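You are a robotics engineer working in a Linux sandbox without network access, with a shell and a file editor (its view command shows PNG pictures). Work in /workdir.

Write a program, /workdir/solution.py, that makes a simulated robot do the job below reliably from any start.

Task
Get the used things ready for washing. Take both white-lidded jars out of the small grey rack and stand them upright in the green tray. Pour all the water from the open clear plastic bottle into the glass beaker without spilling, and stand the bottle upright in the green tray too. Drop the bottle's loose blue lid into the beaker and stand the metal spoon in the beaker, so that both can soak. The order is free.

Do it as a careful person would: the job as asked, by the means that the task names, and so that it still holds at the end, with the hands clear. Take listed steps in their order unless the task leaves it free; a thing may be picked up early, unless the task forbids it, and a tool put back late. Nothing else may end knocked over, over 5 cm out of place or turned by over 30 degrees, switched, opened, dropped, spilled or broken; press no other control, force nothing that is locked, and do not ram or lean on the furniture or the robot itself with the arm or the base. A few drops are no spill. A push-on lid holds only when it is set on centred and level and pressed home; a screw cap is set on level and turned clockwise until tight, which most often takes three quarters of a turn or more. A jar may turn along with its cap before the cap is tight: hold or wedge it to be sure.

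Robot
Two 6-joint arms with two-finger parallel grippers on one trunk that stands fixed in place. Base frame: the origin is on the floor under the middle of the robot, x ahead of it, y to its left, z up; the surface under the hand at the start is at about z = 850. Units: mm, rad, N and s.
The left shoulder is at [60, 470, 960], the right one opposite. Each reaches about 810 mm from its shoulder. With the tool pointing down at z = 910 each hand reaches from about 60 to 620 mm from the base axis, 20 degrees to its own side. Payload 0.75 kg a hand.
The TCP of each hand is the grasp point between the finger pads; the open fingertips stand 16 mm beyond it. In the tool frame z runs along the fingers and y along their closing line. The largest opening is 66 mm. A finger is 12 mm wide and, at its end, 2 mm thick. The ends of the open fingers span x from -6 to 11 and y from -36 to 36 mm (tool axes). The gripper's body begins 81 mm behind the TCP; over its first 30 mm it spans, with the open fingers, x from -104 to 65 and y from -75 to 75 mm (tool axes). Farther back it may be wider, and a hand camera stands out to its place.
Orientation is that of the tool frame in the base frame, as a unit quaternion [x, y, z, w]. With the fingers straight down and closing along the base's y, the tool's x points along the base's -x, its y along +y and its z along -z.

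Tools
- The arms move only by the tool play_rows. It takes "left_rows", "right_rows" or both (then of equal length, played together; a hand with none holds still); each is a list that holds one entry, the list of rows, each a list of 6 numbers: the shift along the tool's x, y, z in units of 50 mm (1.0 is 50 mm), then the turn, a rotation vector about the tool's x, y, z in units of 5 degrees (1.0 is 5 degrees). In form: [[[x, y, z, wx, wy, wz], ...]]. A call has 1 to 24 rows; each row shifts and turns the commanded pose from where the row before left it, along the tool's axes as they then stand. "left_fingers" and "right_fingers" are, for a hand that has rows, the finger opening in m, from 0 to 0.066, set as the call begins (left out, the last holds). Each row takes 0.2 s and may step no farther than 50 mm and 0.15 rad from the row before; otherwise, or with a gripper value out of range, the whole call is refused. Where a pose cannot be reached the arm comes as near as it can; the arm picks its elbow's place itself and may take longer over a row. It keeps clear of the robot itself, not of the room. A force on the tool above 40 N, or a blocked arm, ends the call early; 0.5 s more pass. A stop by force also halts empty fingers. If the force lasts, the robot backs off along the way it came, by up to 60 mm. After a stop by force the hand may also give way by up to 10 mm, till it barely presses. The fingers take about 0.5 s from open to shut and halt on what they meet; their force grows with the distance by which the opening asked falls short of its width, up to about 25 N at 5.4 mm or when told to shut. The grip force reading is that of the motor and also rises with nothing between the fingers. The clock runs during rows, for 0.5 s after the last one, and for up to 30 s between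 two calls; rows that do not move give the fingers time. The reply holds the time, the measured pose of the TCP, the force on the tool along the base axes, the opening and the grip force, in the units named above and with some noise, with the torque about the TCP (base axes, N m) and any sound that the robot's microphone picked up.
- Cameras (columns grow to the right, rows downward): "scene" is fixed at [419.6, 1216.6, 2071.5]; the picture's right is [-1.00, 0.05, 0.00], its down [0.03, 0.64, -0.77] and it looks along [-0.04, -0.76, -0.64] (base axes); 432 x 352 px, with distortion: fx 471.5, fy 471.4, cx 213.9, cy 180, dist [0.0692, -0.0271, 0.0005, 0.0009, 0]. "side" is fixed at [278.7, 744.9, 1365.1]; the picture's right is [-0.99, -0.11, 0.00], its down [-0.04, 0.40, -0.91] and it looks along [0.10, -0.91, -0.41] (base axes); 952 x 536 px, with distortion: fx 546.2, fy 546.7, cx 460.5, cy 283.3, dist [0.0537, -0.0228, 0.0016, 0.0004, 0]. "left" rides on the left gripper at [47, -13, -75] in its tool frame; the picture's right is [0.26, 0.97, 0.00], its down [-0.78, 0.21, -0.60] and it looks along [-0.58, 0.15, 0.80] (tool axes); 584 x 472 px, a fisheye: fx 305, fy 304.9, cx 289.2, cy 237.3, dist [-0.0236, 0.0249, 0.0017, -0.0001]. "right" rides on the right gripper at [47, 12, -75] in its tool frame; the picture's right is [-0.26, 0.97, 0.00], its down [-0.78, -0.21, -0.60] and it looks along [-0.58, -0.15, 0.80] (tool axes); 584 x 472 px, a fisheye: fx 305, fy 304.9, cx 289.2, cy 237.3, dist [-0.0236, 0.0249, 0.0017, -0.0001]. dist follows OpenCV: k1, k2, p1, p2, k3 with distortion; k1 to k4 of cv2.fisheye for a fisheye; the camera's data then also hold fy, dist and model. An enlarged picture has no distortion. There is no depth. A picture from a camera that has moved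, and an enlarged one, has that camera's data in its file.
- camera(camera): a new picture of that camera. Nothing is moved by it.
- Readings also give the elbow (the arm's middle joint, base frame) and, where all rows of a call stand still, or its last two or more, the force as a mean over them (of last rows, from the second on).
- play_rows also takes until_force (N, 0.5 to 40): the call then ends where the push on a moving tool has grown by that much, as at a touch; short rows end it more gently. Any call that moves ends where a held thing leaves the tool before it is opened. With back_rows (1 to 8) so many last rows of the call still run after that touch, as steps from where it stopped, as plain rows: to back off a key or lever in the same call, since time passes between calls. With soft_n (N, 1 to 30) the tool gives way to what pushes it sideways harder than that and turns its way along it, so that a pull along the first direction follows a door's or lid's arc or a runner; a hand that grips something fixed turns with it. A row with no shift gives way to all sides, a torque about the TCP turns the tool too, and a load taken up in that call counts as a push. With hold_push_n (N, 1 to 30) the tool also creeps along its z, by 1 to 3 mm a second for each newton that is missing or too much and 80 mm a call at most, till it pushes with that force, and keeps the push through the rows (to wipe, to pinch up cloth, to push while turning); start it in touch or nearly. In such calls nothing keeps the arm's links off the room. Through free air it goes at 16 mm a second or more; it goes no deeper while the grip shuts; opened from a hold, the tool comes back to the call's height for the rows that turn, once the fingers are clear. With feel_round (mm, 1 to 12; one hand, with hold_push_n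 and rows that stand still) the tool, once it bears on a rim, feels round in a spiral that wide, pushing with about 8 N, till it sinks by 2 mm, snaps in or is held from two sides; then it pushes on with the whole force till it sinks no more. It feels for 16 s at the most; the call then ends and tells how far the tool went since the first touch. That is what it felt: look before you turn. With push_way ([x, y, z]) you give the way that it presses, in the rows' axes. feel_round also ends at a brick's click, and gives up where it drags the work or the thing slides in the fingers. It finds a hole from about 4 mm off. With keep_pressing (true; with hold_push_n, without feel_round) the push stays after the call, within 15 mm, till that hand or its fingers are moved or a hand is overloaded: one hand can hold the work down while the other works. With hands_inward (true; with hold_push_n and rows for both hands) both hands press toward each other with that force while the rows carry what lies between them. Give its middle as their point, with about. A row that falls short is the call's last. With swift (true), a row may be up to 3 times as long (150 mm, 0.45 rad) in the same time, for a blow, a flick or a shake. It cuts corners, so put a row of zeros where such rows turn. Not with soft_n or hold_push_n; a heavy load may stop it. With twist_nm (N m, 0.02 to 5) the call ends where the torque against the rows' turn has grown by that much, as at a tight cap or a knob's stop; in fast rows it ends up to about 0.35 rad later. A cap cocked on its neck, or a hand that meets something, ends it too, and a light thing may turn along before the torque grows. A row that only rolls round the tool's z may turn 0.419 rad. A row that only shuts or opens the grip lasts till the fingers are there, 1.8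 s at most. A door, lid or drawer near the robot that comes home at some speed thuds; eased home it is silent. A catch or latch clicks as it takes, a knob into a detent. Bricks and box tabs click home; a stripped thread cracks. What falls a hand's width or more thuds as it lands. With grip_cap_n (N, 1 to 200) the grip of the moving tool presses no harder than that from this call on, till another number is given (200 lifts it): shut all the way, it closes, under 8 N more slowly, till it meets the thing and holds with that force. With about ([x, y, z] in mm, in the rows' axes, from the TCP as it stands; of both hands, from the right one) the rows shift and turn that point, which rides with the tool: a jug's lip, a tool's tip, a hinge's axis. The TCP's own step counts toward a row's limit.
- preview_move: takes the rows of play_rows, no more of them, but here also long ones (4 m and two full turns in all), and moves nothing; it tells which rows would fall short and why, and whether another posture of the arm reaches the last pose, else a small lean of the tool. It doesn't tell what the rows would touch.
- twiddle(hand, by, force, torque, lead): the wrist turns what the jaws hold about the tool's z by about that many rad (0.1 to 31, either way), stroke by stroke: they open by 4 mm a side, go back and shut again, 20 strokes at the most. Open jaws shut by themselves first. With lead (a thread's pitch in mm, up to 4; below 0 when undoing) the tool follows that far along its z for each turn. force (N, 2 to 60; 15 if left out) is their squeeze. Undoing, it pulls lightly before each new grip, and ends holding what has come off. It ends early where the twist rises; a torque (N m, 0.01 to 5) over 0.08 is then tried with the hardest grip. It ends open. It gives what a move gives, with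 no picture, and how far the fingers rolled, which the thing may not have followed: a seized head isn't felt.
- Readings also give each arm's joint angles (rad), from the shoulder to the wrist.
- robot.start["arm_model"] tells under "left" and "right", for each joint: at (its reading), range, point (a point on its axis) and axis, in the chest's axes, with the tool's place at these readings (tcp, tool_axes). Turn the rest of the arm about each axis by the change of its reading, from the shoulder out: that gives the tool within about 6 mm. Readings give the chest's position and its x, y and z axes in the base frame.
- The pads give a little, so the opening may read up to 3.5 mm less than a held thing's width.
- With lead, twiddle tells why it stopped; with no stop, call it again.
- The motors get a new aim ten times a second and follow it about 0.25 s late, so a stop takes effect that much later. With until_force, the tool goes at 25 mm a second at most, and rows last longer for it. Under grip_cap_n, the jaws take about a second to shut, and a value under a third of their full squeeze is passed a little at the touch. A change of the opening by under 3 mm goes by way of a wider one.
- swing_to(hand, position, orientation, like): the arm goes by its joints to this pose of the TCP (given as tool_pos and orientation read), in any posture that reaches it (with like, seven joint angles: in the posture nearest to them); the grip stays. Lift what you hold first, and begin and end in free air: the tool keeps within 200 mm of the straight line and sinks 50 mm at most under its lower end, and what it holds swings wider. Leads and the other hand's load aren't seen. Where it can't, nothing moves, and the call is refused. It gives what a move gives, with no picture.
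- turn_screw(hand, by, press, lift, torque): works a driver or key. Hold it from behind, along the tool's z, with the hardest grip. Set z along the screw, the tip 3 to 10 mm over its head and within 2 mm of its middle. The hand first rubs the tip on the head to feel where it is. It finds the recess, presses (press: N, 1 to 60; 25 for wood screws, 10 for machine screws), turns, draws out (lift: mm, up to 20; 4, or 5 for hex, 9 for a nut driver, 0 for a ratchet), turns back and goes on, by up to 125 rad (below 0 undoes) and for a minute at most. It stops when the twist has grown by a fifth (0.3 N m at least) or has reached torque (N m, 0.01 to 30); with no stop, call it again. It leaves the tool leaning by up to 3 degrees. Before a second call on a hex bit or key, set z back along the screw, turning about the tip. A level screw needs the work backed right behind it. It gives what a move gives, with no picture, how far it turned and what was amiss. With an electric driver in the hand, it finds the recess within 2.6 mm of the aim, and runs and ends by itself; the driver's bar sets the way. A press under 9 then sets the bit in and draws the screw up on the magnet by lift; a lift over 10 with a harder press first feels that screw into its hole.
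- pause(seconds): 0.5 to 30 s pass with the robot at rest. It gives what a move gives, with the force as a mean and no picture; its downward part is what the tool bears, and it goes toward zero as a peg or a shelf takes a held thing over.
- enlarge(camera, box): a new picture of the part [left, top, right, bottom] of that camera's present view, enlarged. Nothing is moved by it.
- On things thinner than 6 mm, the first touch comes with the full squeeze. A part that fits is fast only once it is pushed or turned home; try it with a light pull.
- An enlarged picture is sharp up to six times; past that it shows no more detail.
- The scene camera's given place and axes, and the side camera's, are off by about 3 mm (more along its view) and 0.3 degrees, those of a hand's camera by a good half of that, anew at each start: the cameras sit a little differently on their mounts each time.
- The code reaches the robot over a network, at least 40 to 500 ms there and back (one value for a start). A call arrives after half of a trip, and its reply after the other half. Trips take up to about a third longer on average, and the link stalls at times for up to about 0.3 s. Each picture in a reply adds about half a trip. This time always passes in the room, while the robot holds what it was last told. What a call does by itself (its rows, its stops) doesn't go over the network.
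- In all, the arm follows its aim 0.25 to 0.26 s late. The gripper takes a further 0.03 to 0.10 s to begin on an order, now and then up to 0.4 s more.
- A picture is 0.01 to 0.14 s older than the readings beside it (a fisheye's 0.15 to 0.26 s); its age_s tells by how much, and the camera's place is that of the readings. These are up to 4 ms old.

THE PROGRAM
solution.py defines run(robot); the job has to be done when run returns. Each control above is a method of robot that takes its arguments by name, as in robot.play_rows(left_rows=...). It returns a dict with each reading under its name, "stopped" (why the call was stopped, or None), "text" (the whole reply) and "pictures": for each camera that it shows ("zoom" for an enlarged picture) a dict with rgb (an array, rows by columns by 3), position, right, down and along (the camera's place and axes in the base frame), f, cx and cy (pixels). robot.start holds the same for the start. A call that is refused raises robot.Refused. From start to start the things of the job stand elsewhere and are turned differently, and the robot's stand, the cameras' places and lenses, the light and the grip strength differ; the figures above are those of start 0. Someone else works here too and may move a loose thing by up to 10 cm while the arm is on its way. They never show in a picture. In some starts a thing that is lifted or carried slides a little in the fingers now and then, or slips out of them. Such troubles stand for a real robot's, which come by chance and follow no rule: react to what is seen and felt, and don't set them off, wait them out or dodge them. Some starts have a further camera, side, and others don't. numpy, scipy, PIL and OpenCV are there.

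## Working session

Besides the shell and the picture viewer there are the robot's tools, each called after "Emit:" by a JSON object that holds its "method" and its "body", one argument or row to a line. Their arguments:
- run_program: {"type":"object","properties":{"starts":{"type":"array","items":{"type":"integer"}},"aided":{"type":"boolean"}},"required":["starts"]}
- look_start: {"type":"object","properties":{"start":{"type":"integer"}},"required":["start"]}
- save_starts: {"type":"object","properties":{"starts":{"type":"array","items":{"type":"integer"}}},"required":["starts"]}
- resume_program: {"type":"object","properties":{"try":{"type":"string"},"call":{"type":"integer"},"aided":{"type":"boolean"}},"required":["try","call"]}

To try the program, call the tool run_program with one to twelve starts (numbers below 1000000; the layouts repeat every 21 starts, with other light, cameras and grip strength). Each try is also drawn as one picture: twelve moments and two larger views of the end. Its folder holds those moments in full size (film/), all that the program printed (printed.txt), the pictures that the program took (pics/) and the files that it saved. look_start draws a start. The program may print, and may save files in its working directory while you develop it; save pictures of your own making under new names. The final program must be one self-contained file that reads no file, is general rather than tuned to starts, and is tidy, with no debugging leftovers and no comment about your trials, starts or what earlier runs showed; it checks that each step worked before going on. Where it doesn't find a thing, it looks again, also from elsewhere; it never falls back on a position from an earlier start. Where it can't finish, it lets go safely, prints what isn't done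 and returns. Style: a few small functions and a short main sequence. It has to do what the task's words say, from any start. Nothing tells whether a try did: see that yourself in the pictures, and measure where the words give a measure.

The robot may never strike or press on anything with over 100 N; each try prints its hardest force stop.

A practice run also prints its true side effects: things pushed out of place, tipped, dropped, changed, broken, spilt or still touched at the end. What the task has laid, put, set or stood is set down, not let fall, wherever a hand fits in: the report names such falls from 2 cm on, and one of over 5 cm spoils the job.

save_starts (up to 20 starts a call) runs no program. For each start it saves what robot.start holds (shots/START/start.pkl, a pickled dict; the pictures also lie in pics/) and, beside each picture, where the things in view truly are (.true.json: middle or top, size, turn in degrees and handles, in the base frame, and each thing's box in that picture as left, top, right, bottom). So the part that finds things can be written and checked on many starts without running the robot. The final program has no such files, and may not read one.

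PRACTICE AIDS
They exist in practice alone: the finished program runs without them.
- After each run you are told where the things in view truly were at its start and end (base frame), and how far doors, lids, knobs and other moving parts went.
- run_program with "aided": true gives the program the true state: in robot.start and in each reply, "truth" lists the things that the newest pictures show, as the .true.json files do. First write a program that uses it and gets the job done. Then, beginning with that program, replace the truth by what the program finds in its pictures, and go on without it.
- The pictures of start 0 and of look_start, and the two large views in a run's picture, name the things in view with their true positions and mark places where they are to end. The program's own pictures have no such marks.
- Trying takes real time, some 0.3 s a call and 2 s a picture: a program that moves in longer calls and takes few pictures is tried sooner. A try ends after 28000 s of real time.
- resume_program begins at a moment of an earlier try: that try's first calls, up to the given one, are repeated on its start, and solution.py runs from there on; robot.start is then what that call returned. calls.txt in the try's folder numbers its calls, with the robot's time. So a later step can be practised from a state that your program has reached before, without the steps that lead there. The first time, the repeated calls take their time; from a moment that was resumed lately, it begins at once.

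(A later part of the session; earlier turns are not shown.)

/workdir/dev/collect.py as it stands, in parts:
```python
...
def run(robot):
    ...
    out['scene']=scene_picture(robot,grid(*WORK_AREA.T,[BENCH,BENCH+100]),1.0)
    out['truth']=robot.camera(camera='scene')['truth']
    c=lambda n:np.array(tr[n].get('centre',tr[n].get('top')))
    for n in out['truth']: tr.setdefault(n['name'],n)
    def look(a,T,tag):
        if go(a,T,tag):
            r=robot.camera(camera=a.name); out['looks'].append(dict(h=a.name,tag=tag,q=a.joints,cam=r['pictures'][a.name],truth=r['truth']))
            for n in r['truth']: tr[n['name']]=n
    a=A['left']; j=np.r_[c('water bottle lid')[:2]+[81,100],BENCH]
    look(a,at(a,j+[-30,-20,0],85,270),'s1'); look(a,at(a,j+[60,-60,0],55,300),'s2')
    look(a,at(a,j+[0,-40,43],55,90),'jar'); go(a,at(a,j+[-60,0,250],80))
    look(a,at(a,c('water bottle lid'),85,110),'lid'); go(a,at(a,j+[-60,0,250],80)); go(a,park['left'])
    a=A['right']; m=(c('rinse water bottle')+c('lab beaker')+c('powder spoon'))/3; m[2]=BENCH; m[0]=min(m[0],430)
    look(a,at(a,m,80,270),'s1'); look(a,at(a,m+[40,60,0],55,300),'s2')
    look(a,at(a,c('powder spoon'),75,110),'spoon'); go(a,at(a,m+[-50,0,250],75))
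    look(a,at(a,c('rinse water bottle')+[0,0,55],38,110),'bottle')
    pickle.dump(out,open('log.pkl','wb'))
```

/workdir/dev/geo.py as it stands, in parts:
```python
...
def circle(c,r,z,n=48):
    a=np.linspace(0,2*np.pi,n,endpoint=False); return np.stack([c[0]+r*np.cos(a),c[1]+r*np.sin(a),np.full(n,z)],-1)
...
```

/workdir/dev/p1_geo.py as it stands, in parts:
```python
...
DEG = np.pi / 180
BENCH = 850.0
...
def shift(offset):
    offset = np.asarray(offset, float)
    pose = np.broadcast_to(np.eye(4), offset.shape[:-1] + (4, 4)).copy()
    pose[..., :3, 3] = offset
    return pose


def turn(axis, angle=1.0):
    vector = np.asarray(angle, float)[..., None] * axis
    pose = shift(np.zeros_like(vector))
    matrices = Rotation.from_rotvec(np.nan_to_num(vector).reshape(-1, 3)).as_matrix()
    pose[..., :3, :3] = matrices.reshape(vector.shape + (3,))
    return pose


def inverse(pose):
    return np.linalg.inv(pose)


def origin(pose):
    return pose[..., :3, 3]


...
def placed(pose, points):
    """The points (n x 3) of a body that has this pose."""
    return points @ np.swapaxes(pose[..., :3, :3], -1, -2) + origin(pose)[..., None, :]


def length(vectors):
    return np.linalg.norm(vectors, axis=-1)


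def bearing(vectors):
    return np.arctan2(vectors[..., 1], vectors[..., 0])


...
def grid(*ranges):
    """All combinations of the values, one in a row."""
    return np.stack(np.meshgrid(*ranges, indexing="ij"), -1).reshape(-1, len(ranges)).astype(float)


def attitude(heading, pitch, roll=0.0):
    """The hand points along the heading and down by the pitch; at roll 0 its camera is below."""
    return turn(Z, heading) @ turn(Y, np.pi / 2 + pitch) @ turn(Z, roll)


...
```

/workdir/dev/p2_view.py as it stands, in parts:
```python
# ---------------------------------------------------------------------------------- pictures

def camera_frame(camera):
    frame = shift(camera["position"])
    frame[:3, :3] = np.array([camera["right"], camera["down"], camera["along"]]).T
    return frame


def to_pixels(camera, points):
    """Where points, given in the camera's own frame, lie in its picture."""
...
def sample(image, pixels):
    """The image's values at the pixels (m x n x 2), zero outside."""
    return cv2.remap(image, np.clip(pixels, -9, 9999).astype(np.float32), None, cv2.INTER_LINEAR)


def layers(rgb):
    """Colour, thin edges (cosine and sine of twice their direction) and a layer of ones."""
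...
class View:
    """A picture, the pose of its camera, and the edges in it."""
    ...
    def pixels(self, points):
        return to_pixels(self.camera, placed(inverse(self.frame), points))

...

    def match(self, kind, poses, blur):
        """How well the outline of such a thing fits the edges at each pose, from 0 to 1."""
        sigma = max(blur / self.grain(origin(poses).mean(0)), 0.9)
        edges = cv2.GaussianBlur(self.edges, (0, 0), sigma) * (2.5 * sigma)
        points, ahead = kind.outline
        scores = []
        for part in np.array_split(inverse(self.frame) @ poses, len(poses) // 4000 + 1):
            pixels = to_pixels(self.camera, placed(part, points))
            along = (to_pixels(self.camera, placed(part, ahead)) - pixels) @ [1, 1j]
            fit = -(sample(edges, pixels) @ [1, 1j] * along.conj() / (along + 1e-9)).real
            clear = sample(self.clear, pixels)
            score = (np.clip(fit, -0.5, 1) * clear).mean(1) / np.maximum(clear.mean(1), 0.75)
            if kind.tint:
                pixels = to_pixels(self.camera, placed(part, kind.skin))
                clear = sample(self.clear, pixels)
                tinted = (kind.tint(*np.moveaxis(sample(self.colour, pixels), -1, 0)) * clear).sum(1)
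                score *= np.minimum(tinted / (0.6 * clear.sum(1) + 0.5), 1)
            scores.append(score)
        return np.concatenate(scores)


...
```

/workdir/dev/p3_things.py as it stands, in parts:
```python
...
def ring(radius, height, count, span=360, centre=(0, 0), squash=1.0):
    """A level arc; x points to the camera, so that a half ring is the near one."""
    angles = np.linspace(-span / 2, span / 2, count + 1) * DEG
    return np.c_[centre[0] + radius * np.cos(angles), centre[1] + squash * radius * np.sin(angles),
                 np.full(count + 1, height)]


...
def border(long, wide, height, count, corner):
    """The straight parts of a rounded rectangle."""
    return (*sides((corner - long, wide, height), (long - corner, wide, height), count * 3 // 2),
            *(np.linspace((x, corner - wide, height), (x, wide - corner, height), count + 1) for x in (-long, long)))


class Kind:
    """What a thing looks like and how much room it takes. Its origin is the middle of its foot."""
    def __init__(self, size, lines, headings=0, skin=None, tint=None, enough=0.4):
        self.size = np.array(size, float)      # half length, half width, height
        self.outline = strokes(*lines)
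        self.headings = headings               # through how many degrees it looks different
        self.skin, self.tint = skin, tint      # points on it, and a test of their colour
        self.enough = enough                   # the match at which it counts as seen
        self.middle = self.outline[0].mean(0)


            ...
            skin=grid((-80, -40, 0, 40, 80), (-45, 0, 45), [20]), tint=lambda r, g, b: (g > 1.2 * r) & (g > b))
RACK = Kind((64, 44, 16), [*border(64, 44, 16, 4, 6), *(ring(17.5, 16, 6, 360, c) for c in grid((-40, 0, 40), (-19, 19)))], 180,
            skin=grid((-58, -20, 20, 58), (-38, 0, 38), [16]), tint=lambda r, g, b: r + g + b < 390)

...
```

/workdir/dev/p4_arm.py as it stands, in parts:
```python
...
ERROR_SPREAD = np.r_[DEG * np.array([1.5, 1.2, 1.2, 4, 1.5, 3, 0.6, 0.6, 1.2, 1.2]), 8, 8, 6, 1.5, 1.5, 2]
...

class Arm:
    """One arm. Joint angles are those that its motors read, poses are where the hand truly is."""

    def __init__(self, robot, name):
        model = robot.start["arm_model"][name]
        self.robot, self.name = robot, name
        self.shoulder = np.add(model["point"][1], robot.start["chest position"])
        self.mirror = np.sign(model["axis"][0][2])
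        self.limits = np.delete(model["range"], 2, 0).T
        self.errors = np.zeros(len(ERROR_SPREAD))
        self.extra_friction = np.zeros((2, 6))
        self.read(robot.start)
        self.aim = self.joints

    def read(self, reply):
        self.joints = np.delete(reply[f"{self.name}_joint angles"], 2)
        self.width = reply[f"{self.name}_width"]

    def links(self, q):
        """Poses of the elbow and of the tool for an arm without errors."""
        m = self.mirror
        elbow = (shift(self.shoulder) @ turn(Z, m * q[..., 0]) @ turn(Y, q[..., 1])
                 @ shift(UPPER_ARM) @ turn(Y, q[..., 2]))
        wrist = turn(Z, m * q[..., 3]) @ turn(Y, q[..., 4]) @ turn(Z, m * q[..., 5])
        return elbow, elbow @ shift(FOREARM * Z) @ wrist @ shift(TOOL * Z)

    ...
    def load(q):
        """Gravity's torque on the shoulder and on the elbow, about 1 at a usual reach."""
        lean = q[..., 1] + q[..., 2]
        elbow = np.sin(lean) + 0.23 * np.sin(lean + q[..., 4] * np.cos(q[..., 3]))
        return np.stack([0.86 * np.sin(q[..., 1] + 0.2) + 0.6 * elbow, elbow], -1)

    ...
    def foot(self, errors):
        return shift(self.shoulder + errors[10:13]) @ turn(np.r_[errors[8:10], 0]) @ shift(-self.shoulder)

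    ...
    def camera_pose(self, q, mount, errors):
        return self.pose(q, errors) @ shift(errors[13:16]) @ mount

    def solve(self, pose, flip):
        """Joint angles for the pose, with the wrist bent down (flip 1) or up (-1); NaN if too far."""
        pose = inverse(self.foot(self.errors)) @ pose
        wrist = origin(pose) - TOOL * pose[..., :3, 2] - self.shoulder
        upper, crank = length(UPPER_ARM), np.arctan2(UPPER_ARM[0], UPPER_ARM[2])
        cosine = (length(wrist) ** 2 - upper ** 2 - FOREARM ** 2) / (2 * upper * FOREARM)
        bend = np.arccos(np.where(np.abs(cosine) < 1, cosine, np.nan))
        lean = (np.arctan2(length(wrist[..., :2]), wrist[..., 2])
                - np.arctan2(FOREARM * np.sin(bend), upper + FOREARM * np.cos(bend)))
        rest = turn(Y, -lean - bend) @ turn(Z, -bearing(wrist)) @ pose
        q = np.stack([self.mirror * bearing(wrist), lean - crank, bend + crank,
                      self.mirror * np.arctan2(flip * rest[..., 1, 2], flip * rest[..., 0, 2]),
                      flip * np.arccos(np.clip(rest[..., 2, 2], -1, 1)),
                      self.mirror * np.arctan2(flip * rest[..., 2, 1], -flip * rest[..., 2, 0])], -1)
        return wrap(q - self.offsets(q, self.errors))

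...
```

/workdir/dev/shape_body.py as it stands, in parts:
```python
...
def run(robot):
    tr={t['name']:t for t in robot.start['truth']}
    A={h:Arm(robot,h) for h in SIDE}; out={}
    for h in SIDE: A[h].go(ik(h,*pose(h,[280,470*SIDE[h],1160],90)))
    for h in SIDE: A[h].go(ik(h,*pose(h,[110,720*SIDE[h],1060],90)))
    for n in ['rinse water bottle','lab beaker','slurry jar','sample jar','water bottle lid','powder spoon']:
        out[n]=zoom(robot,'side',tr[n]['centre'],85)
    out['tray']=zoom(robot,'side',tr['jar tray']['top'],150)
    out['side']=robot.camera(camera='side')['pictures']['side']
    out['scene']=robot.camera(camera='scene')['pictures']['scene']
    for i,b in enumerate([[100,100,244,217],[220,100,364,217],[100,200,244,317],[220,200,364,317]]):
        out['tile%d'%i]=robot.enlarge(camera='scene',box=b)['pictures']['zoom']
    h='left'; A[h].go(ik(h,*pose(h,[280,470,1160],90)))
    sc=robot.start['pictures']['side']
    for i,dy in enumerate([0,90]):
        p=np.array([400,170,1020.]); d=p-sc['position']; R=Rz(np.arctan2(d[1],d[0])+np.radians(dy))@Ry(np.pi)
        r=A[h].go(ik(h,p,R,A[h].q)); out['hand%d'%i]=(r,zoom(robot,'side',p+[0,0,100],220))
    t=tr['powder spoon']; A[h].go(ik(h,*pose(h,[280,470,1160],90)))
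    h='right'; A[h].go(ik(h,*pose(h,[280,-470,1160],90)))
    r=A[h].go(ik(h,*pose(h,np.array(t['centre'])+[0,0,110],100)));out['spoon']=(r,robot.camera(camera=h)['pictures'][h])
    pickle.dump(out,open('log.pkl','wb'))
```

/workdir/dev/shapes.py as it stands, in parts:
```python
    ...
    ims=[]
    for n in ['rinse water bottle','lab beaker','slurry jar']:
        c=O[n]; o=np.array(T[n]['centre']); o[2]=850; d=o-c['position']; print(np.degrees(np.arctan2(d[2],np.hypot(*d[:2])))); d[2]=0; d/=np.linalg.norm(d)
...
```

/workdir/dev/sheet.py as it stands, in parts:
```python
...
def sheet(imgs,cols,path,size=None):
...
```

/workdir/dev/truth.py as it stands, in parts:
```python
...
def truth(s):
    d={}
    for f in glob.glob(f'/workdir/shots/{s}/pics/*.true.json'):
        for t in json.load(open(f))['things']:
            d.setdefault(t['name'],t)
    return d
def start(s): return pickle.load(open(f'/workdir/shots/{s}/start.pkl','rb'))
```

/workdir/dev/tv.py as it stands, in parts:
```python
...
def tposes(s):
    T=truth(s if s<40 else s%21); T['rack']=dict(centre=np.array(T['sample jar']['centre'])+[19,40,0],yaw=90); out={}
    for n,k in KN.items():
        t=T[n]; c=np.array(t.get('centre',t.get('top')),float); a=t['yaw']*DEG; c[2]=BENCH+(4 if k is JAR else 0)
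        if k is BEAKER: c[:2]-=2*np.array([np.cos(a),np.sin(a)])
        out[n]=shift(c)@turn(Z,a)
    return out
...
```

View /workdir/dev/o1.png

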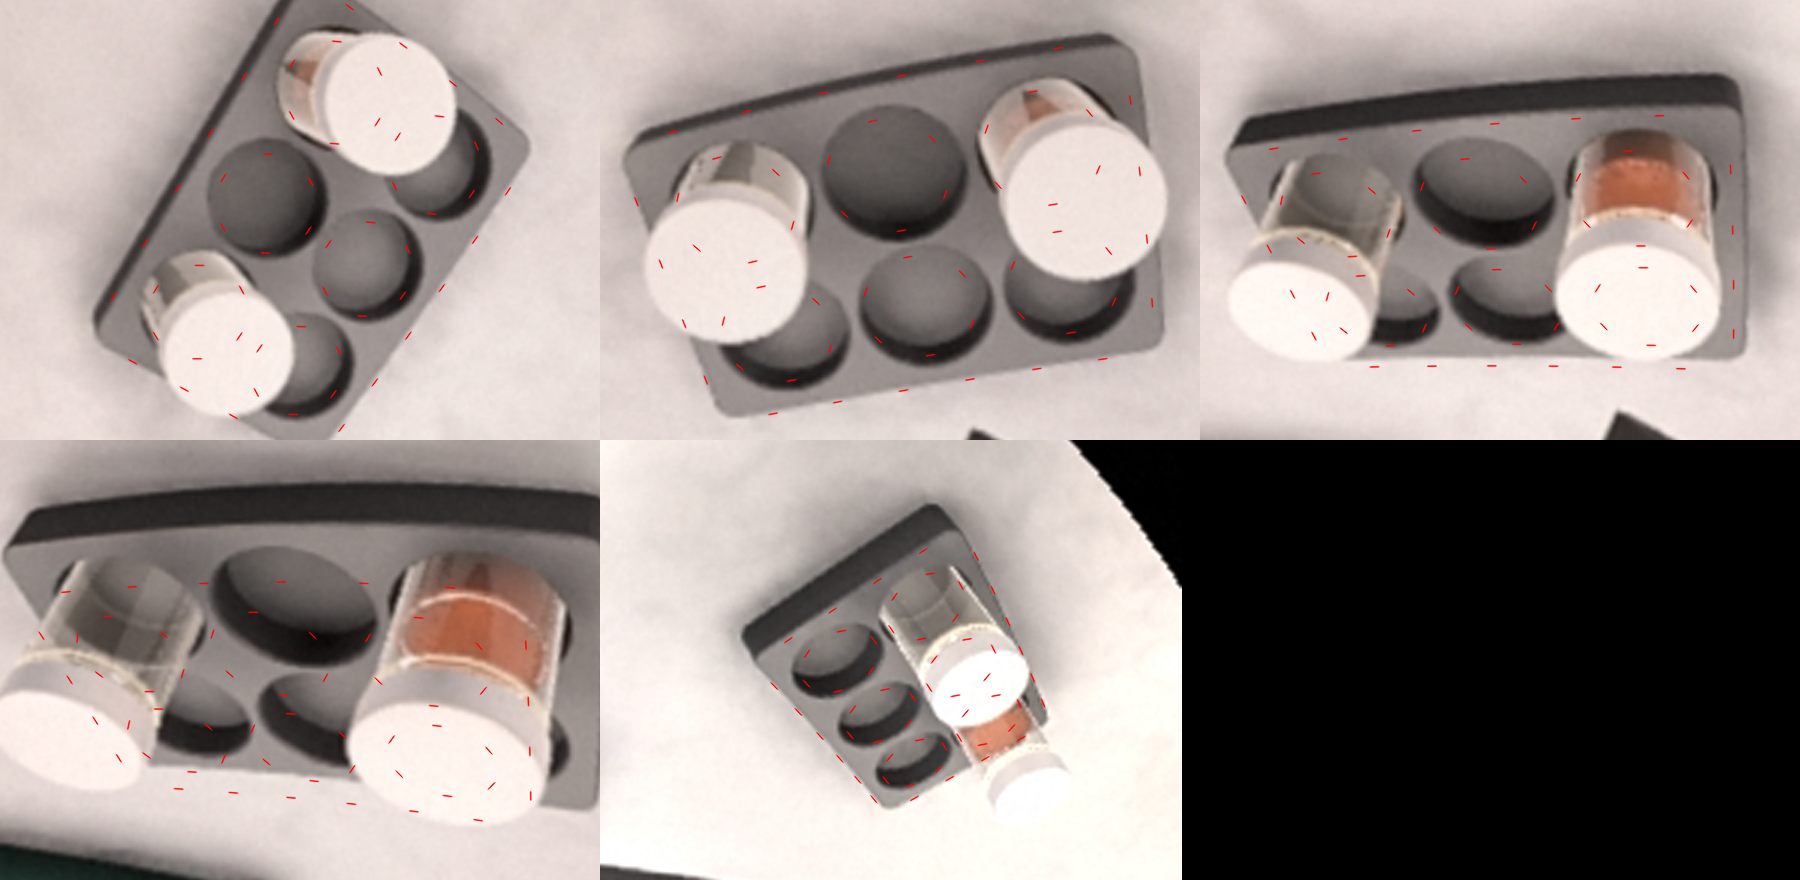

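```bash
cd /workdir/dev; cat > t1.py <<'E'
from tv import *
from scipy.optimize import minimize
V=[]
for s in (0,5):
  L=pickle.load(open(f'ba{s}.pkl','rb')); T=tposes(s)
  for e in L:
    v=View(e['cam'],layers(e['cam']['rgb'])); v.frame=shift(e['true'][1]); v.frame[:3,:3]=e['true'][0]
    p=v.pixels(origin(T['rack'])[None])[0]
    if 80<p[0]<500 and 30<p[1]<150: V.append((v,T['rack']))
print(len(V))
def K(x): return Kind((64,44,16),[*border(x[0],x[1],x[2],4,6),*(ring(x[3],x[2],6,360,c) for c in grid((-x[4],0,x[4]),(-x[5],x[5])))],180)
def f(x,b): return -np.mean([v.match(K(x),(shift([x[6],x[7],0])@P)[None],b)[0] for v,P in V])
x=np.array([65,45,12,18,40,19,0,0.])
for b in (2,0.8):
    r=minimize(f,x,args=(b,),method='Nelder-Mead',options=dict(initial_simplex=np.vstack([x,x+np.eye(8)*b]),maxfev=400)); x=r.x; print(x,r.fun)
E
python3 t1.py
```

```text
13
[66.7 43.8 12.7 20.9 40.1 18.9 -0.2  0.7] -0.6184489175972713
[66.4 43.1 12.6 20.9 40.1 19.   0.2  0.9] -0.4779273159075086
```

```bash
cd /workdir/dev; cat >> t1.py <<'E'
for h in (11,12,13):
  print(h,[round(float(-f([66.3,43,h,r,40,19,0,0.5],0.6)),2) for r in (16.5,17,17.5,18,18.5,19,20)])
E
sed -i 's/^for b in (2,0.8)/for b in ()/' t1.py; python3 t1.py
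```

```text
13
11 [0.25, 0.26, 0.26, 0.27, 0.29, 0.31, 0.37]
12 [0.27, 0.28, 0.28, 0.29, 0.31, 0.34, 0.41]
13 [0.28, 0.29, 0.29, 0.3, 0.33, 0.36, 0.43]
```

```bash
cd /workdir/dev; python3 - <<'E'
import re
s=open('p3_things.py').read()
s=s.replace('''    angles = np.linspace(-span / 2, span / 2, count + 1) * DEG
''','''    angles = np.linspace(-span / 2, span / 2, count + 1) * DEG
    radius /= np.cos(span * DEG / count / 2)
''')
s=s.replace("RACK = Kind((64, 44, 16), [*border(64, 44, 16, 4, 6), *(ring(17.5, 16, 6, 360, c) for c in grid((-40, 0, 40), (-19, 19)))], 180,\n            skin=grid((-58, -20, 20, 58), (-38, 0, 38), [16])","RACK = Kind((66, 43, 13), [*border(66.3, 43, 12.6, 4, 6), *(ring(18, 12.6, 6, 360, c) for c in grid((-40, 0, 40), (-19, 19)))], 180,\n            skin=grid((-58, -20, 20, 58), (-38, 0, 38), [13])")
s=s.replace("self.middle = self.outline[0].mean(0)","self.middle = self.outline[0].mean(0) * Z")
open('p3_things.py','w').write(s)
E
cat > t1.py <<'E'
from tv import *
def finger(side,w):
    return np.array([[x,side*(w/2+y),z] for z,xs,ys in ((16,(-6,7),(0,3)),(-55,(-26,26),(0,28)),(-81,(-26,26),(0,42))) for x in xs for y in ys])
O=pickle.load(open('../runs/006_start1/log.pkl','rb')); ims=[]
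for e in O['looks'][::4]:
    a=Arm(type('R',(),dict(start=start(1))),e['h']); tool=a.links(e['q'])[1]; cam=e['cam']; mount=inverse(tool)@camera_frame(cam); print(mount)
    im=(255*(cam['rgb']/255.)**0.6).astype(np.uint8)
    for side in (-1,1):
        P=finger(side,66); P=np.vstack([np.linspace(P[:4],P[4:8],8).reshape(-1,3),P[8:]])
        px=to_pixels(cam,placed(inverse(mount),P)); 
        for p in px: cv2.circle(im,tuple(p.astype(int).tolist()),2,(255,0,0),-1)
        cv2.polylines(im,[cv2.convexHull(px.astype(np.int32))],True,(0,255,0))
    cv2.circle(im,(int(cam['cx']),int(cam['cy'])),315,(0,0,255))
    ims.append(im)
sheet(ims,2,'o1.png')
E
python3 t1.py
```

```text
[[  0.3  -0.8  -0.6  47. ]
 [  1.    0.2   0.2 -12.3]
 [ -0.   -0.6   0.8 -75.4]
 [  0.    0.    0.    1. ]]
[[ -0.3  -0.8  -0.6  47.3]
 [  1.   -0.2  -0.2  11.7]
 [ -0.   -0.6   0.8 -75.1]
 [  0.    0.    0.    1. ]]
```

View /workdir/dev/o1.png

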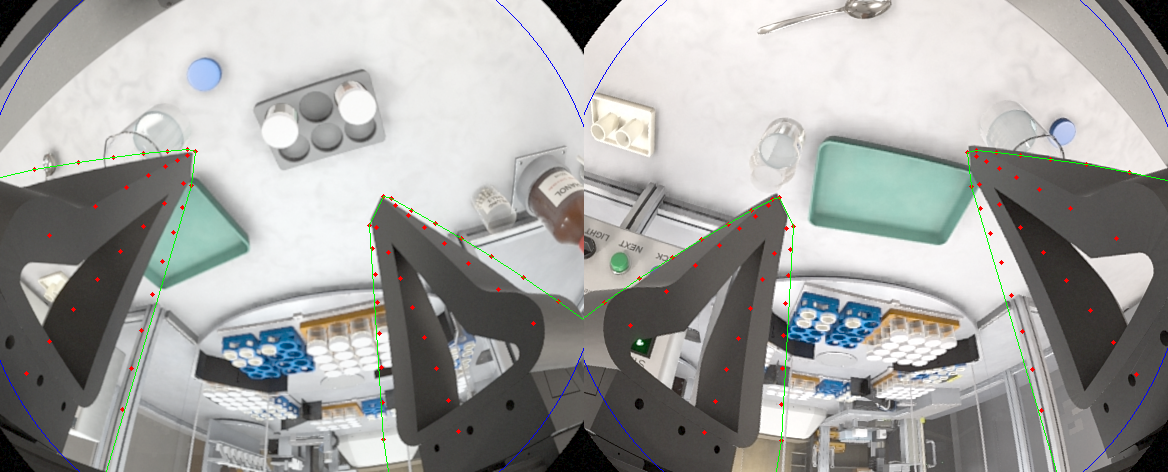

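```bash
cd /workdir/dev; cat > p3_things.py <<'E'
# ------------------------------------------------------------------------------------ things

def strokes(*lines):
    """Points every few millimetres on the lines, and points just ahead of them."""
    lines = [np.array(line, float) for line in lines]
    points = np.vstack([(line[1:] + line[:-1]) / 2 for line in lines])
    steps = np.vstack([np.diff(line, axis=0) for line in lines])
    return points, points + 0.3 * steps / length(steps)[:, None]


def ring(radius, height, count, span=360, centre=(0, 0), squash=1.0):
    """A level arc; x points to the camera, so that a half ring is the near one."""
    angles = np.linspace(-span / 2, span / 2, count + 1) * DEG
    radius /= np.cos(span * DEG / count / 2)
    return np.c_[centre[0] + radius * np.cos(angles), centre[1] + squash * radius * np.sin(angles),
                 np.full(count + 1, height)]


def sides(start, end, count):
    """A line and its mirror image."""
    line = np.linspace(start, end, count + 1)
    return line, line * [1, -1, 1]


def border(long, wide, height, count, corner):
    """The straight parts of a rounded rectangle."""
    return (*sides((corner - long, wide, height), (long - corner, wide, height), count * 3 // 2),
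            *(np.linspace((x, corner - wide, height), (x, wide - corner, height), count + 1) for x in (-long, long)))


class Kind:
    """What a thing looks like and how much room it takes. Its origin is the middle of its foot."""

    def __init__(self, size, lines, headings=0, wall=None, skin=None, tint=None, enough=0.4):
        self.size = np.array(size, float)      # half length, half width, height
        self.outline = strokes(*lines)
        self.headings = headings               # through how many degrees it looks different
        self.wall = wall                       # how thick its wall is, if things go into it
        self.skin, self.tint = skin, tint      # points on it, and a test of their colour
        self.enough = enough                   # the match at which it counts as seen
        self.middle = self.outline[0].mean(0) * Z


BOTTLE = Kind((25.5, 25.5, 94), [ring(25, 1.5, 12, 170), ring(24, 38, 16), ring(16.3, 94, 10),
                                 *sides((0, 25.3, 4), (0, 25.3, 68), 12), *sides((-3, 24, 73), (-3, 17, 84), 3)],
              enough=0.3)
BEAKER = Kind((36, 36, 95), [ring(34.7, 94, 36), ring(33.5, 1, 6, 150), *sides((0, 33.7, 4), (0, 33.7, 88), 9)],
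              wall=3)
JAR = Kind((18.3, 18.3, 52), [ring(17.7, 51.5, 24), ring(18, 43, 8, 160), *sides((0, 16.7, 18), (0, 17.2, 50), 4)],
           skin=ring(10, 52, 5), tint=lambda r, g, b: (r > 0.72 * g) & (r > 0.7 * b) & (g > 110))
LID = Kind((19, 19, 11), [ring(18.6, 10.6, 20), ring(19, 0.5, 10, 170)],
           skin=ring(11, 11, 5), tint=lambda r, g, b: (b > 1.3 * r) & (b > 1.15 * g))
SPOON = Kind((70, 15, 14), [ring(22, 7, 26, 320, (48, 0), 0.65), *sides((-68, 4.5, 11), (22, 2.2, 10), 10)], 360)
TRAY = Kind((105, 70, 25), border(104, 69, 24.5, 8, 14), 180, wall=7,
            skin=grid((-80, -40, 0, 40, 80), (-45, 0, 45), [20]), tint=lambda r, g, b: (g > 1.2 * r) & (g > b))
RACK = Kind((66, 43, 13), [*border(66.3, 43, 12.6, 4, 6),
                           *(ring(18, 12.6, 6, 360, centre) for centre in grid((-40, 0, 40), (-19, 19)))], 180,
            skin=grid((-58, -20, 20, 58), (-38, 0, 38), [13]), tint=lambda r, g, b: r + g + b < 500, enough=0.35)


class Thing:
    """A thing of the job. Its pose is None while it is not known, and while it is held."""

    def __init__(self, name, kind):
        self.name, self.kind = name, kind
        self.pose = self.mark = None

    def distance(self, points):
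        """How far the points are from it; negative inside."""
        size, local = self.kind.size, placed(inverse(self.pose), points)
        corner = 6 if self.kind.headings else size[0]
        flat = np.abs(local[..., :2]) - size[:2] + corner
        side = length(np.maximum(flat, 0)) + np.minimum(flat.max(-1), 0) - corner
        if self.kind.wall:
            side = np.maximum(side, -side - self.kind.wall)
        above = local[..., 2] - size[2]
        return np.hypot(np.maximum(side, 0), np.maximum(above, 0)) + np.minimum(np.maximum(side, above), 0)


def search(view, kind, guess, reach, depth=0.0, swivel=np.pi, others=()):
    """The pose within reach of the guess, and clear of the others, where such a thing fits best, and its match.

    It is looked for at the guess's height or, with a depth, that far along the line of sight too.
    """
    reach = np.broadcast_to(reach, 2)
    step = np.clip(reach.max() / 6, 2.0, 5.0 if kind.headings else 3.0)
    sight = placed(guess, kind.middle[None])[0] - origin(view.frame)
    sight = attitude(bearing(sight), -np.arcsin(sight[2] / length(sight)))[:3, :3].T
    axes = np.c_[sight * [[1], [1], [3]] if depth else np.eye(3)[:2], np.zeros(3 if depth else 2)]
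    spans = [*reach, depth / 3][:len(axes)]
    if kind.headings:
        axes = np.vstack([axes, [0, 0, 0, 1.6 / kind.size[0]]])
        spans.append(min(swivel, kind.headings * DEG / 2) / axes[-1, 3])
    seeds = np.r_[origin(guess), bearing(guess[:3, 0])] + grid(
        *[np.linspace(-span, span, int(2 * span / step) // 2 * 2 + 3) for span in spans]) @ axes
    for keep in (150, 30, 8, 3, 1):
        poses = view.facing(kind, shift(seeds[:, :3]) @ turn(Z, seeds[:, 3]))
        scores = view.match(kind, poses, max(0.6 * step, 0.5))
        for other in others:
            scores *= other.distance(seeds[:, :3] + kind.middle) > kind.size[1] - 8
        best = np.argsort(-scores)[:keep]
        step /= 2
        around = step * grid(*[(-1, 0, 1)] * len(axes)) @ axes
        seeds = np.unique((seeds[best, None] + around).reshape(-1, 4).round(4), axis=0)
    return poses[best[0]], scores[best[0]]


E
python3 - <<'E'
s=open('p2_view.py').read()
s=s.replace('''    def match(self, kind''','''    def hide(self, points):
        """Leave out the part of the picture that a body with these corners covers."""
        cv2.fillConvexPoly(self.clear, cv2.convexHull(self.pixels(points).clip(-2000, 2000).astype(np.int32)), 0)

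    def facing(self, kind, poses):
        """The poses, but round things turn their x to the camera."""
        if kind.headings:
            return poses
        return shift(origin(poses)) @ turn(Z, bearing(origin(self.frame) - origin(poses)))

    def shown(self, kind, pose):
        """Which share of a thing's outline is in the clear part of the picture."""
        return sample(self.clear, self.pixels(placed(self.facing(kind, pose), kind.outline[0]))[None]).mean()

    def align(self, things, step, count):
        """Turn the camera so that the things fit best, all together."""
        spins = turn(grid(*[np.arange(-count, count + 1) * step] * 3))
        back = self.frame @ inverse(self.frame @ spins)
        scores = sum(self.match(thing.kind, back @ self.facing(thing.kind, thing.pose),
                                0.7 * step * length(origin(thing.pose - self.frame))) for thing in things)
        self.frame = self.frame @ spins[np.argmax(scores)]

    def match(self, kind''')
open('p2_view.py','w').write(s)
s=open('p4_arm.py').read()
s=s.replace('''class Arm:
''','''def block(*spans):
    return grid(*[np.linspace(low, high, int((high - low) / 26) + 2) for low, high in spans])


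def fingers(opening):
    """Points on each of the two fingers, in the tool frame."""
    tip, root = grid((-6, 0, 7), (0, 2), [16]), grid((-26, 0, 26), (0, 28), [-55])
    finger = np.linspace(tip, root, 6).reshape(-1, 3) + opening / 2 * Y
    return finger, finger * [1, -1, 1]


# The rest of the hand: the fingers' rail, the motors, the camera, and the bracket across from it.
HAND = np.vstack([block((-24, 24), (-75, 75), (-102, -81)), block((-40, 20), (-25, 25), (-180, -110)),
                  block((40, 64), (-22, 22), (-102, -76)), block((-112, -62), (-21, 21), (-148, -100))])


class Arm:
''')
s=s.replace('''        self.extra_friction = np.zeros((2, 6))
''','''        self.extra_friction = np.zeros((2, 6))
        self.sightings = []
''')
s=s.replace('''    def solve(self''','''    def picture(self):
        """A new view from the hand's camera, and the camera's pose on the hand."""
        reply = self.robot.camera(camera=self.name)
        self.read(reply)
        camera = reply["pictures"][self.name]
        mount = inverse(self.links(self.joints)[1]) @ camera_frame(camera)
        view = View(camera, layers(camera["rgb"]))
        rows, columns = np.indices(view.clear.shape[:2])
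        view.clear[np.hypot(columns - camera["cx"], rows - camera["cy"]) > 1.04 * camera["f"]] = 0
        view.frame = mount
        for finger in fingers(self.width - 3):
            view.hide(np.vstack([finger + X, finger[-6:] * [1, 1.2, 1.45]]))
        view.frame = self.camera_pose(self.joints, mount, self.errors)
        return view, mount

    def solve(self''')
open('p4_arm.py','w').write(s)
E
cat > p5_map.py <<'E'


# --------------------------------------------------------------------------------------- map

class Map:
    """Where the things are. Each place at which a thing has stood is a mark for calibrating the arms."""

    def __init__(self, robot, arms, things):
        self.robot, self.arms, self.things = robot, arms, things
        self.marks = np.zeros((0, 3))      # the middles of the things, as first given
        self.spreads = np.zeros(0)         # how far off these may be
        self.fixes = np.zeros((0, 2))      # by how many spreads they were found to be off

    def standing(self, *but):
        return [thing for thing in self.things if thing.pose is not None and thing not in but]

    def put(self, thing, pose, spread):
        thing.pose, thing.mark = pose, len(self.marks)
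        self.marks = np.vstack([self.marks, origin(pose) + thing.kind.middle])
        self.spreads = np.r_[self.spreads, spread]
        self.fixes = np.vstack([self.fixes, [0, 0]])

    def places(self, fixes):
        return self.marks + np.c_[fixes * self.spreads[:, None], np.zeros(len(fixes))]

    def adjust(self):
        """Fit the arms' errors and the marks to all that the hand cameras have seen."""
        arms = [arm for arm in self.arms if arm.sightings]
        tables = [[np.array(column) for column in zip(*arm.sightings)] for arm in arms]
        split = len(arms) * len(ERROR_SPREAD)

        def misses(x):
            places, out = self.places(x[split:].reshape(-1, 2)), [x]
            for arm, errors, (q, mount, mark, seen, weight) in zip(arms, x[:split].reshape(len(arms), -1), tables):
                camera = arm.camera_pose(q, mount, errors * ERROR_SPREAD)
                out.append(((placed(inverse(camera), places[mark, None]) - seen[:, None]) @ weight).ravel())
            return np.concatenate(out)

        x = np.concatenate([arm.errors / ERROR_SPREAD for arm in arms] + [self.fixes.ravel()])
        for loss in ("soft_l1", "cauchy"):
            x = least_squares(misses, x, loss=loss, f_scale=2, ftol=1e-3, max_nfev=12).x
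        for arm, errors in zip(arms, x[:split].reshape(len(arms), -1)):
            arm.errors = errors * ERROR_SPREAD
        self.fixes = x[split:].reshape(-1, 2)
        for thing in self.standing():
            place = self.places(self.fixes)[thing.mark] - thing.kind.middle
            thing.pose = shift(place - origin(thing.pose)) @ thing.pose

    def sight(self, arm, mount, thing, local):
        """Note that the arm's camera sees the thing at this pose in its own frame."""
        seen = placed(local, thing.kind.middle[None])[0]
        ray, away = seen / length(seen), length(seen)
        across, along = 0.5 + 0.003 * away, away * (0.006 + 0.4 / thing.kind.size[0])
        weight = (np.eye(3) - np.outer(ray, ray)) / across + np.outer(ray, ray) / along
        arm.sightings.append((arm.joints, mount, thing.mark, seen, weight))

    def look(self, arm):
        """Look with the arm's camera, improve its calibration, and return the things seen."""
        view, mount = arm.picture()
        if len({tuple(sighting[0]) for sighting in arm.sightings}) < 2:
            view.align(self.standing(), 1.5 * DEG, 6)
            view.align(self.standing(), 0.5 * DEG, 3)
        seen = {}
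        for thing in self.standing():
            away = length(origin(thing.pose - view.frame))
            if away < 520 and view.shown(thing.kind, thing.pose) > 0.6:
                pose, score = search(view, thing.kind, thing.pose, 4 + 0.02 * away, 0.06 * away, 4 * DEG)
                trace('  see', thing, score, pose, view)
                if score > thing.kind.enough:
                    seen[thing] = inverse(view.frame) @ pose
                    self.sight(arm, mount, thing, seen[thing])
        if seen:
            self.adjust()
        view.frame = arm.camera_pose(arm.joints, mount, arm.errors)
        return seen, view
E
cat > tv.py <<'E'
import sys,time,pickle,glob; from truth import *; from sheet import sheet
exec(''.join(open(f).read() for f in sorted(glob.glob('/workdir/dev/p[0-9]_*.py'))))
np.set_printoptions(suppress=True,linewidth=200,precision=1)
KN={'jar tray':TRAY,'rack':RACK,'lab beaker':BEAKER,'water bottle lid':LID,'slurry jar':JAR,'sample jar':JAR,'rinse water bottle':BOTTLE,'powder spoon':SPOON}
def trace(*a): pass
def tposes(s):
    T=truth(s if s<40 else s%21); T['rack']=dict(centre=np.array(T['sample jar']['centre'])+[19,40,0],yaw=90); out={}
    for n,k in KN.items():
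        t=T[n]; c=np.array(t.get('centre',t.get('top')),float); a=t['yaw']*DEG; c[2]=BENCH+(4 if k is JAR else 0)
        if k is BEAKER: c[:2]-=2*np.array([np.cos(a),np.sin(a)])
        out[n]=shift(c)@turn(Z,a)
    return out
def paint(im,view,kind,pose,col,k=1):
    for a,b in zip(*[view.pixels(placed(view.facing(kind,pose),p)) for p in kind.outline]):
        d=(b-a)/(length(b-a)+1e-9)*1.5; cv2.line(im,tuple(((a-d+.5)*k*16-8).clip(-99999,99999).astype(int).tolist()),tuple(((a+d+.5)*k*16-8).clip(-99999,99999).astype(int).tolist()),col,1,cv2.LINE_AA,4)
def edgeim(v):
    e=v.edges@[1,1j]; return cv2.cvtColor(np.dstack([(np.angle(e)%(2*np.pi))*90/np.pi,np.full(e.shape,200),np.abs(e).clip(0,1)*255]).astype(np.uint8),cv2.COLOR_HSV2RGB)
class Fake:
    def __init__(self,s): self.start=start(s if s<40 else s%21); self.next=None
    def camera(self,camera):
        q,cam=self.next; return {camera+'_joint angles':np.insert(q,2,0),camera+'_width':66,'pictures':{camera:cam}}
E
cat > t2.py <<'E'
import tv; from tv import *
ims=[]
for s in (1,4):
    O=pickle.load(open(f'../runs/006_start{s}/log.pkl','rb')); T=tposes(s); R=Fake(s); A={h:Arm(R,h) for h in ('left','right')}
    M=Map(R,list(A.values()),[Thing(n,k) for n,k in KN.items()]); v=View(O['scene'],layers(O['scene']['rgb']))
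    for t in M.things:
        P,sc=search(v,t.kind,T[t.name],15,swivel=0.1); M.put(t,P,1.5); print(t.name,'%.2f'%sc,(origin(P-T[t.name]))[:2],end='; ')
    print()
    def tr(tag,t,sc,P,view):
        d=placed(inverse(view.frame),origin(P)[None]+t.kind.middle)[0]; e=placed(inverse(view.frame),origin(t.pose)[None]+t.kind.middle)[0]
        print('   %-20s %.2f d %3.0f lat %.1f dep %.1f'%(t.name,sc,length(d),length(np.cross(d,e))/length(d),length(d)-length(e)))
    tv.trace=tr
    for e in O['looks']:
        print(e['h'],e['tag']); R.next=e['q'],e['cam']; t0=time.time(); seen,view=M.look(A[e['h']]); print('  %.1fs'%(time.time()-t0),A[e['h']].errors[:10]/DEG,A[e['h']].errors[10:])
        im=(e['cam']['rgb']*(0.6+0.4*view.clear)).astype(np.uint8)
        for t in M.things: paint(im,view,t.kind,t.pose,(255,0,0))
        ims.append(im)
    print([(t.name[:8],origin(t.pose-T[t.name])[:2]) for t in M.things])
sheet(ims,4,'o1.png')
E
python3 t2.py
```

```text
jar tray 0.80 [4.6 1.2]; rack 0.56 [5.7 2. ]; lab beaker 0.79 [10.1 -1.2]; water bottle lid 0.65 [ 6.9 -0.8]; slurry jar 0.62 [ 6.1 -0.9]; sample jar 0.69 [6.2 0. ]; rinse water bottle 0.57 [6.2 0.9]; powder spoon 0.65 [5.3 0.7]; 
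left s1
   rack                 0.61 d 342 lat 5.2 dep -5.2
   water bottle lid     0.82 d 349 lat 0.6 dep -3.1
   slurry jar           0.70 d 296 lat 1.3 dep -10.5
   sample jar           0.69 d 302 lat 1.5 dep -9.1
  0.5s [-0.9  0.2 -0.1  0.3 -0.2  3.4  0.1 -0.  -0.1  0.3] [ 2.6 -1.   0.  -0.1  0.   0. ]
left s2
   jar tray             0.80 d 502 lat 0.6 dep 1.3
   rack                 0.56 d 325 lat 1.2 dep -1.3
   lab beaker           0.60 d 349 lat 1.4 dep -3.4
   slurry jar           0.63 d 272 lat 0.6 dep -5.1
   sample jar           0.63 d 302 lat 0.6 dep 2.4
  0.7s [ 0.   0.2 -0.2 -0.6 -0.2  4.1  0.1 -0.1 -0.4  0.6] [ 2.6 -0.2 -0.4 -0.   0.   0.3]
left jar
   rack                 0.49 d 193 lat 2.0 dep -1.8
   water bottle lid     0.78 d 201 lat 2.1 dep 2.2
   slurry jar           0.71 d 154 lat 1.9 dep 1.5
   sample jar           0.60 d 173 lat 2.2 dep 5.6
   powder spoon         0.43 d 517 lat 8.4 dep 35.5
  0.5s [ 0.   0.1 -0.1 -0.1  0.1  4.2 -0.   0.  -0.6  0.7] [ 6.   1.5 -0.2 -0.3  0.1  0.5]
left lid
   jar tray             0.71 d 353 lat 0.8 dep -0.6
   rack                 0.53 d 235 lat 0.6 dep -0.4
   lab beaker           0.57 d 186 lat 1.0 dep -3.3
   water bottle lid     0.86 d 190 lat 0.7 dep 1.1
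   slurry jar           0.71 d 217 lat 1.4 dep 6.0
   rinse water bottle   0.31 d 462 lat 12.2 dep 19.5
  0.5s [-0.1  0.2 -0.  -0.2  0.2  4.3  0.1 -0.  -0.2  0.2] [ 5.6 -1.   1.2 -0.4  0.1 -0.1]
right s1
   jar tray             0.75 d 397 lat 6.3 dep -9.0
   water bottle lid     0.72 d 446 lat 1.8 dep 2.6
   rinse water bottle   0.47 d 356 lat 6.2 dep 2.9
   powder spoon         0.71 d 345 lat 0.9 dep 17.7
  0.8s [-0.1  0.3 -0.3 -1.7  0.2  1.1  0.1 -0.1 -0.4  0. ] [ 5.7  6.5  3.4 -0.3  0.  -0.3]
right s2
   jar tray             0.89 d 428 lat 2.4 dep 4.8
   lab beaker           0.58 d 361 lat 1.4 dep 1.5
   water bottle lid     0.79 d 457 lat 0.5 dep 11.5
   sample jar           0.39 d 464 lat 3.3 dep -28.3
   rinse water bottle   0.53 d 356 lat 1.3 dep 1.3
  0.7s [ 0.6  0.3 -0.5 -2.2  0.3  1.8  0.2 -0.2 -0.2  0.3] [ 5.3  4.2  4.5 -0.4 -0.  -0.3]
right spoon
   jar tray             0.82 d 368 lat 2.4 dep 3.0
   rinse water bottle   0.47 d 274 lat 2.0 dep -1.8
   powder spoon         0.54 d 201 lat 1.6 dep 10.0
  0.5s [ 0.4  0.7  0.1 -2.3 -0.4  1.6  0.2 -0.1 -0.   0.8] [ 4.   5.5 15.1 -0.3 -0.  -0.2]
right bottle
   jar tray             0.73 d 333 lat 1.8 dep 5.1
   rinse water bottle   0.43 d 217 lat 1.3 dep -5.8
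  0.4s [ 0.3  0.6 -0.  -2.2 -0.3  1.4  0.2 -0.1 -0.   0.7] [ 3.2  4.8 12.1 -0.5 -0.  -0. ]
[('jar tray', array([5.9, 1.2])), ('rack', array([5.8, 0.2])), ('lab beak', array([10.8, -0.1])), ('water bo', array([ 6.4, -0.2])), ('slurry j', array([ 5.1, -0.5])), ('sample j', array([5.6, 0.4])), ('rinse wa', array([ 6.5, -0.7])), ('powder s', array([4.7, 1. ]))]
jar tray 0.90 [-3.5 -0.3]; rack 0.53 [-2.4  0.3]; lab beaker 0.72 [-4.3  2.4]; water bottle lid 0.85 [-4.1 -0.6]; slurry jar 0.65 [-3.8 -1.2]; sample jar 0.61 [-4.  -0.3]; rinse water bottle 0.57 [-3.2 -0.9]; powder spoon 0.36 [-1.4 -0. ]; 
left s1
   jar tray             0.81 d 444 lat 0.6 dep -2.1
   rack                 0.62 d 343 lat 1.2 dep -3.0
   water bottle lid     0.77 d 354 lat 0.9 dep -4.3
   slurry jar           0.63 d 294 lat 1.5 dep -9.3
   sample jar           0.69 d 305 lat 0.6 dep -5.7
  0.7s [-0.3  0.1  0.3 -1.4  0.4  1.3  0.   0.1  0.2 -0. ] [-1.3  1.  -0.2  0.1 -0.   0. ]
left s2
   jar tray             0.79 d 462 lat 0.4 dep -2.8
   rack                 0.57 d 316 lat 1.6 dep -5.5
   lab beaker           0.62 d 360 lat 1.3 dep -8.4
   water bottle lid     0.83 d 346 lat 0.7 dep 0.4
   slurry jar           0.67 d 261 lat 2.4 dep -7.6
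   sample jar           0.53 d 298 lat 1.4 dep -1.9
   powder spoon         0.24 d 525 lat 7.9 dep 12.9
  0.8s [ 0.4  0.2  0.3 -2.   0.9  2.  -0.1  0.1 -0.   0.1] [ 1.9 -1.3 -0.3  0.1 -0.   0.3]
left jar
   jar tray             0.75 d 358 lat 3.5 dep 1.7
   rack                 0.48 d 185 lat 2.6 dep -1.4
   water bottle lid     0.86 d 209 lat 1.5 dep 2.4
   slurry jar           0.62 d 140 lat 2.6 dep 1.1
   sample jar           0.52 d 169 lat 2.2 dep 4.4
  0.4s [ 0.3  0.1  0.4 -1.6  1.2  1.9 -0.1  0.2  0.1 -0.2] [ 4.1 -2.   0.7 -0.3  0.   0.3]
left lid
   rack                 0.50 d 224 lat 0.5 dep -4.0
   water bottle lid     0.86 d 192 lat 1.0 dep 2.5
   slurry jar           0.72 d 204 lat 0.5 dep 2.6
   sample jar           0.64 d 182 lat 0.6 dep 0.8
   rinse water bottle   0.47 d 412 lat 2.3 dep 4.3
  0.4s [ 0.2  0.   0.4 -1.6  1.2  1.7 -0.2  0.1  0.   0. ] [ 3.5 -2.1 -0.4 -0.2  0.1  0.4]
right s1
   jar tray             0.87 d 528 lat 14.0 dep 37.2
   lab beaker           0.65 d 309 lat 1.0 dep 2.2
   water bottle lid     0.77 d 423 lat 1.0 dep 12.3
   rinse water bottle   0.59 d 365 lat 2.9 dep -2.2
   powder spoon         0.50 d 310 lat 6.5 dep -14.2
  0.9s [ 0.5 -0.3  0.1 -3.4 -1.1 -3.5 -0.1  0.   0.1 -0.4] [-3.6 -4.8 -4.6  0.2  0.   0.4]
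right s2
   lab beaker           0.61 d 305 lat 0.9 dep -4.5
   water bottle lid     0.67 d 448 lat 1.2 dep 27.4
   rinse water bottle   0.47 d 379 lat 3.8 dep 3.0
  0.5s [ 1.9 -0.5  0.4 -4.9 -1.4 -2.3 -0.2  0.2  0.5 -0.1] [-4.2 -4.9 -6.   0.3  0.   0.3]
right spoon
   jar tray             0.74 d 504 lat 9.5 dep 20.0
   rack                 0.31 d 495 lat 8.6 dep 30.3
   sample jar           0.48 d 381 lat 4.1 dep -29.9
   powder spoon         0.52 d 191 lat 6.5 dep 2.4
  0.6s [ 1.7 -0.4 -0.3 -5.2 -0.2 -2.2 -0.1  0.2  0.3 -0.5] [-5.2  2.1 -5.7  0.2  0.1 -0.1]
right bottle
   jar tray             0.79 d 440 lat 9.6 dep 26.7
   rinse water bottle   0.42 d 218 lat 0.6 dep -6.6
  0.5s [ 1.6 -0.4 -0.2 -5.1 -0.4 -2.3 -0.1  0.2  0.4 -0.5] [-6.2  1.7 -6.5  0.2  0.1 -0.1]
[('jar tray', array([-4.3, -0.6])), ('rack', array([-3. , -0.4])), ('lab beak', array([-3.8,  2.7])), ('water bo', array([-2.9, -0.4])), ('slurry j', array([-4.4, -0.5])), ('sample j', array([-3.8,  0.4])), ('rinse wa', array([-1.9, -1.4])), ('powder s', array([-2.5, -0.4]))]
```

```bash
cd /workdir/dev; sed -i 's/c\[:2\]-=2\*/c[:2]+=2*/' tv.py; python3 - <<'E'
from tv import *
for s in (1,4):
    O=pickle.load(open(f'../runs/006_start{s}/log.pkl','rb')); T=truth(s)
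    for e in O['looks']:
        print(s,e['tag'],[(t['name'],t.get('centre',t.get('top'))) for t in e['truth'] if t['name'] in T and length(np.subtract(t.get('centre',t.get('top')),T[t['name']].get('centre',T[t['name']].get('top'))))>1.5])
E
```

```text
1 s1 [('jar lid', [451.0, 150.0, 901.0]), ('jar tray', [563.0, -72.0, 864.0])]
1 s2 [('jar lid', [451.0, 150.0, 901.0]), ('jar tray', [563.0, -72.0, 864.0])]
1 jar [('jar lid', [451.0, 150.0, 901.0]), ('jar tray', [563.0, -72.0, 864.0])]
1 lid [('jar lid', [451.0, 150.0, 901.0]), ('jar tray', [563.0, -72.0, 864.0])]
1 s1 [('jar tray', [563.0, -72.0, 864.0]), ('jar lid', [451.0, 150.0, 901.0])]
1 s2 [('jar tray', [563.0, -72.0, 864.0]), ('jar lid', [451.0, 150.0, 901.0])]
1 spoon [('jar tray', [563.0, -72.0, 864.0])]
1 bottle [('jar tray', [563.0, -72.0, 864.0])]
4 s1 [('jar tray', [596.0, 31.0, 864.0])]
4 s2 [('jar tray', [596.0, 31.0, 864.0])]
4 jar [('jar tray', [596.0, 31.0, 864.0])]
4 lid [('jar tray', [596.0, 31.0, 864.0])]
4 s1 [('jar tray', [596.0, 31.0, 864.0])]
4 s2 []
4 spoon [('jar tray', [596.0, 31.0, 864.0])]
4 bottle [('jar tray', [596.0, 31.0, 864.0]), ('crucible', [533.0, -540.0, 872.0])]
```

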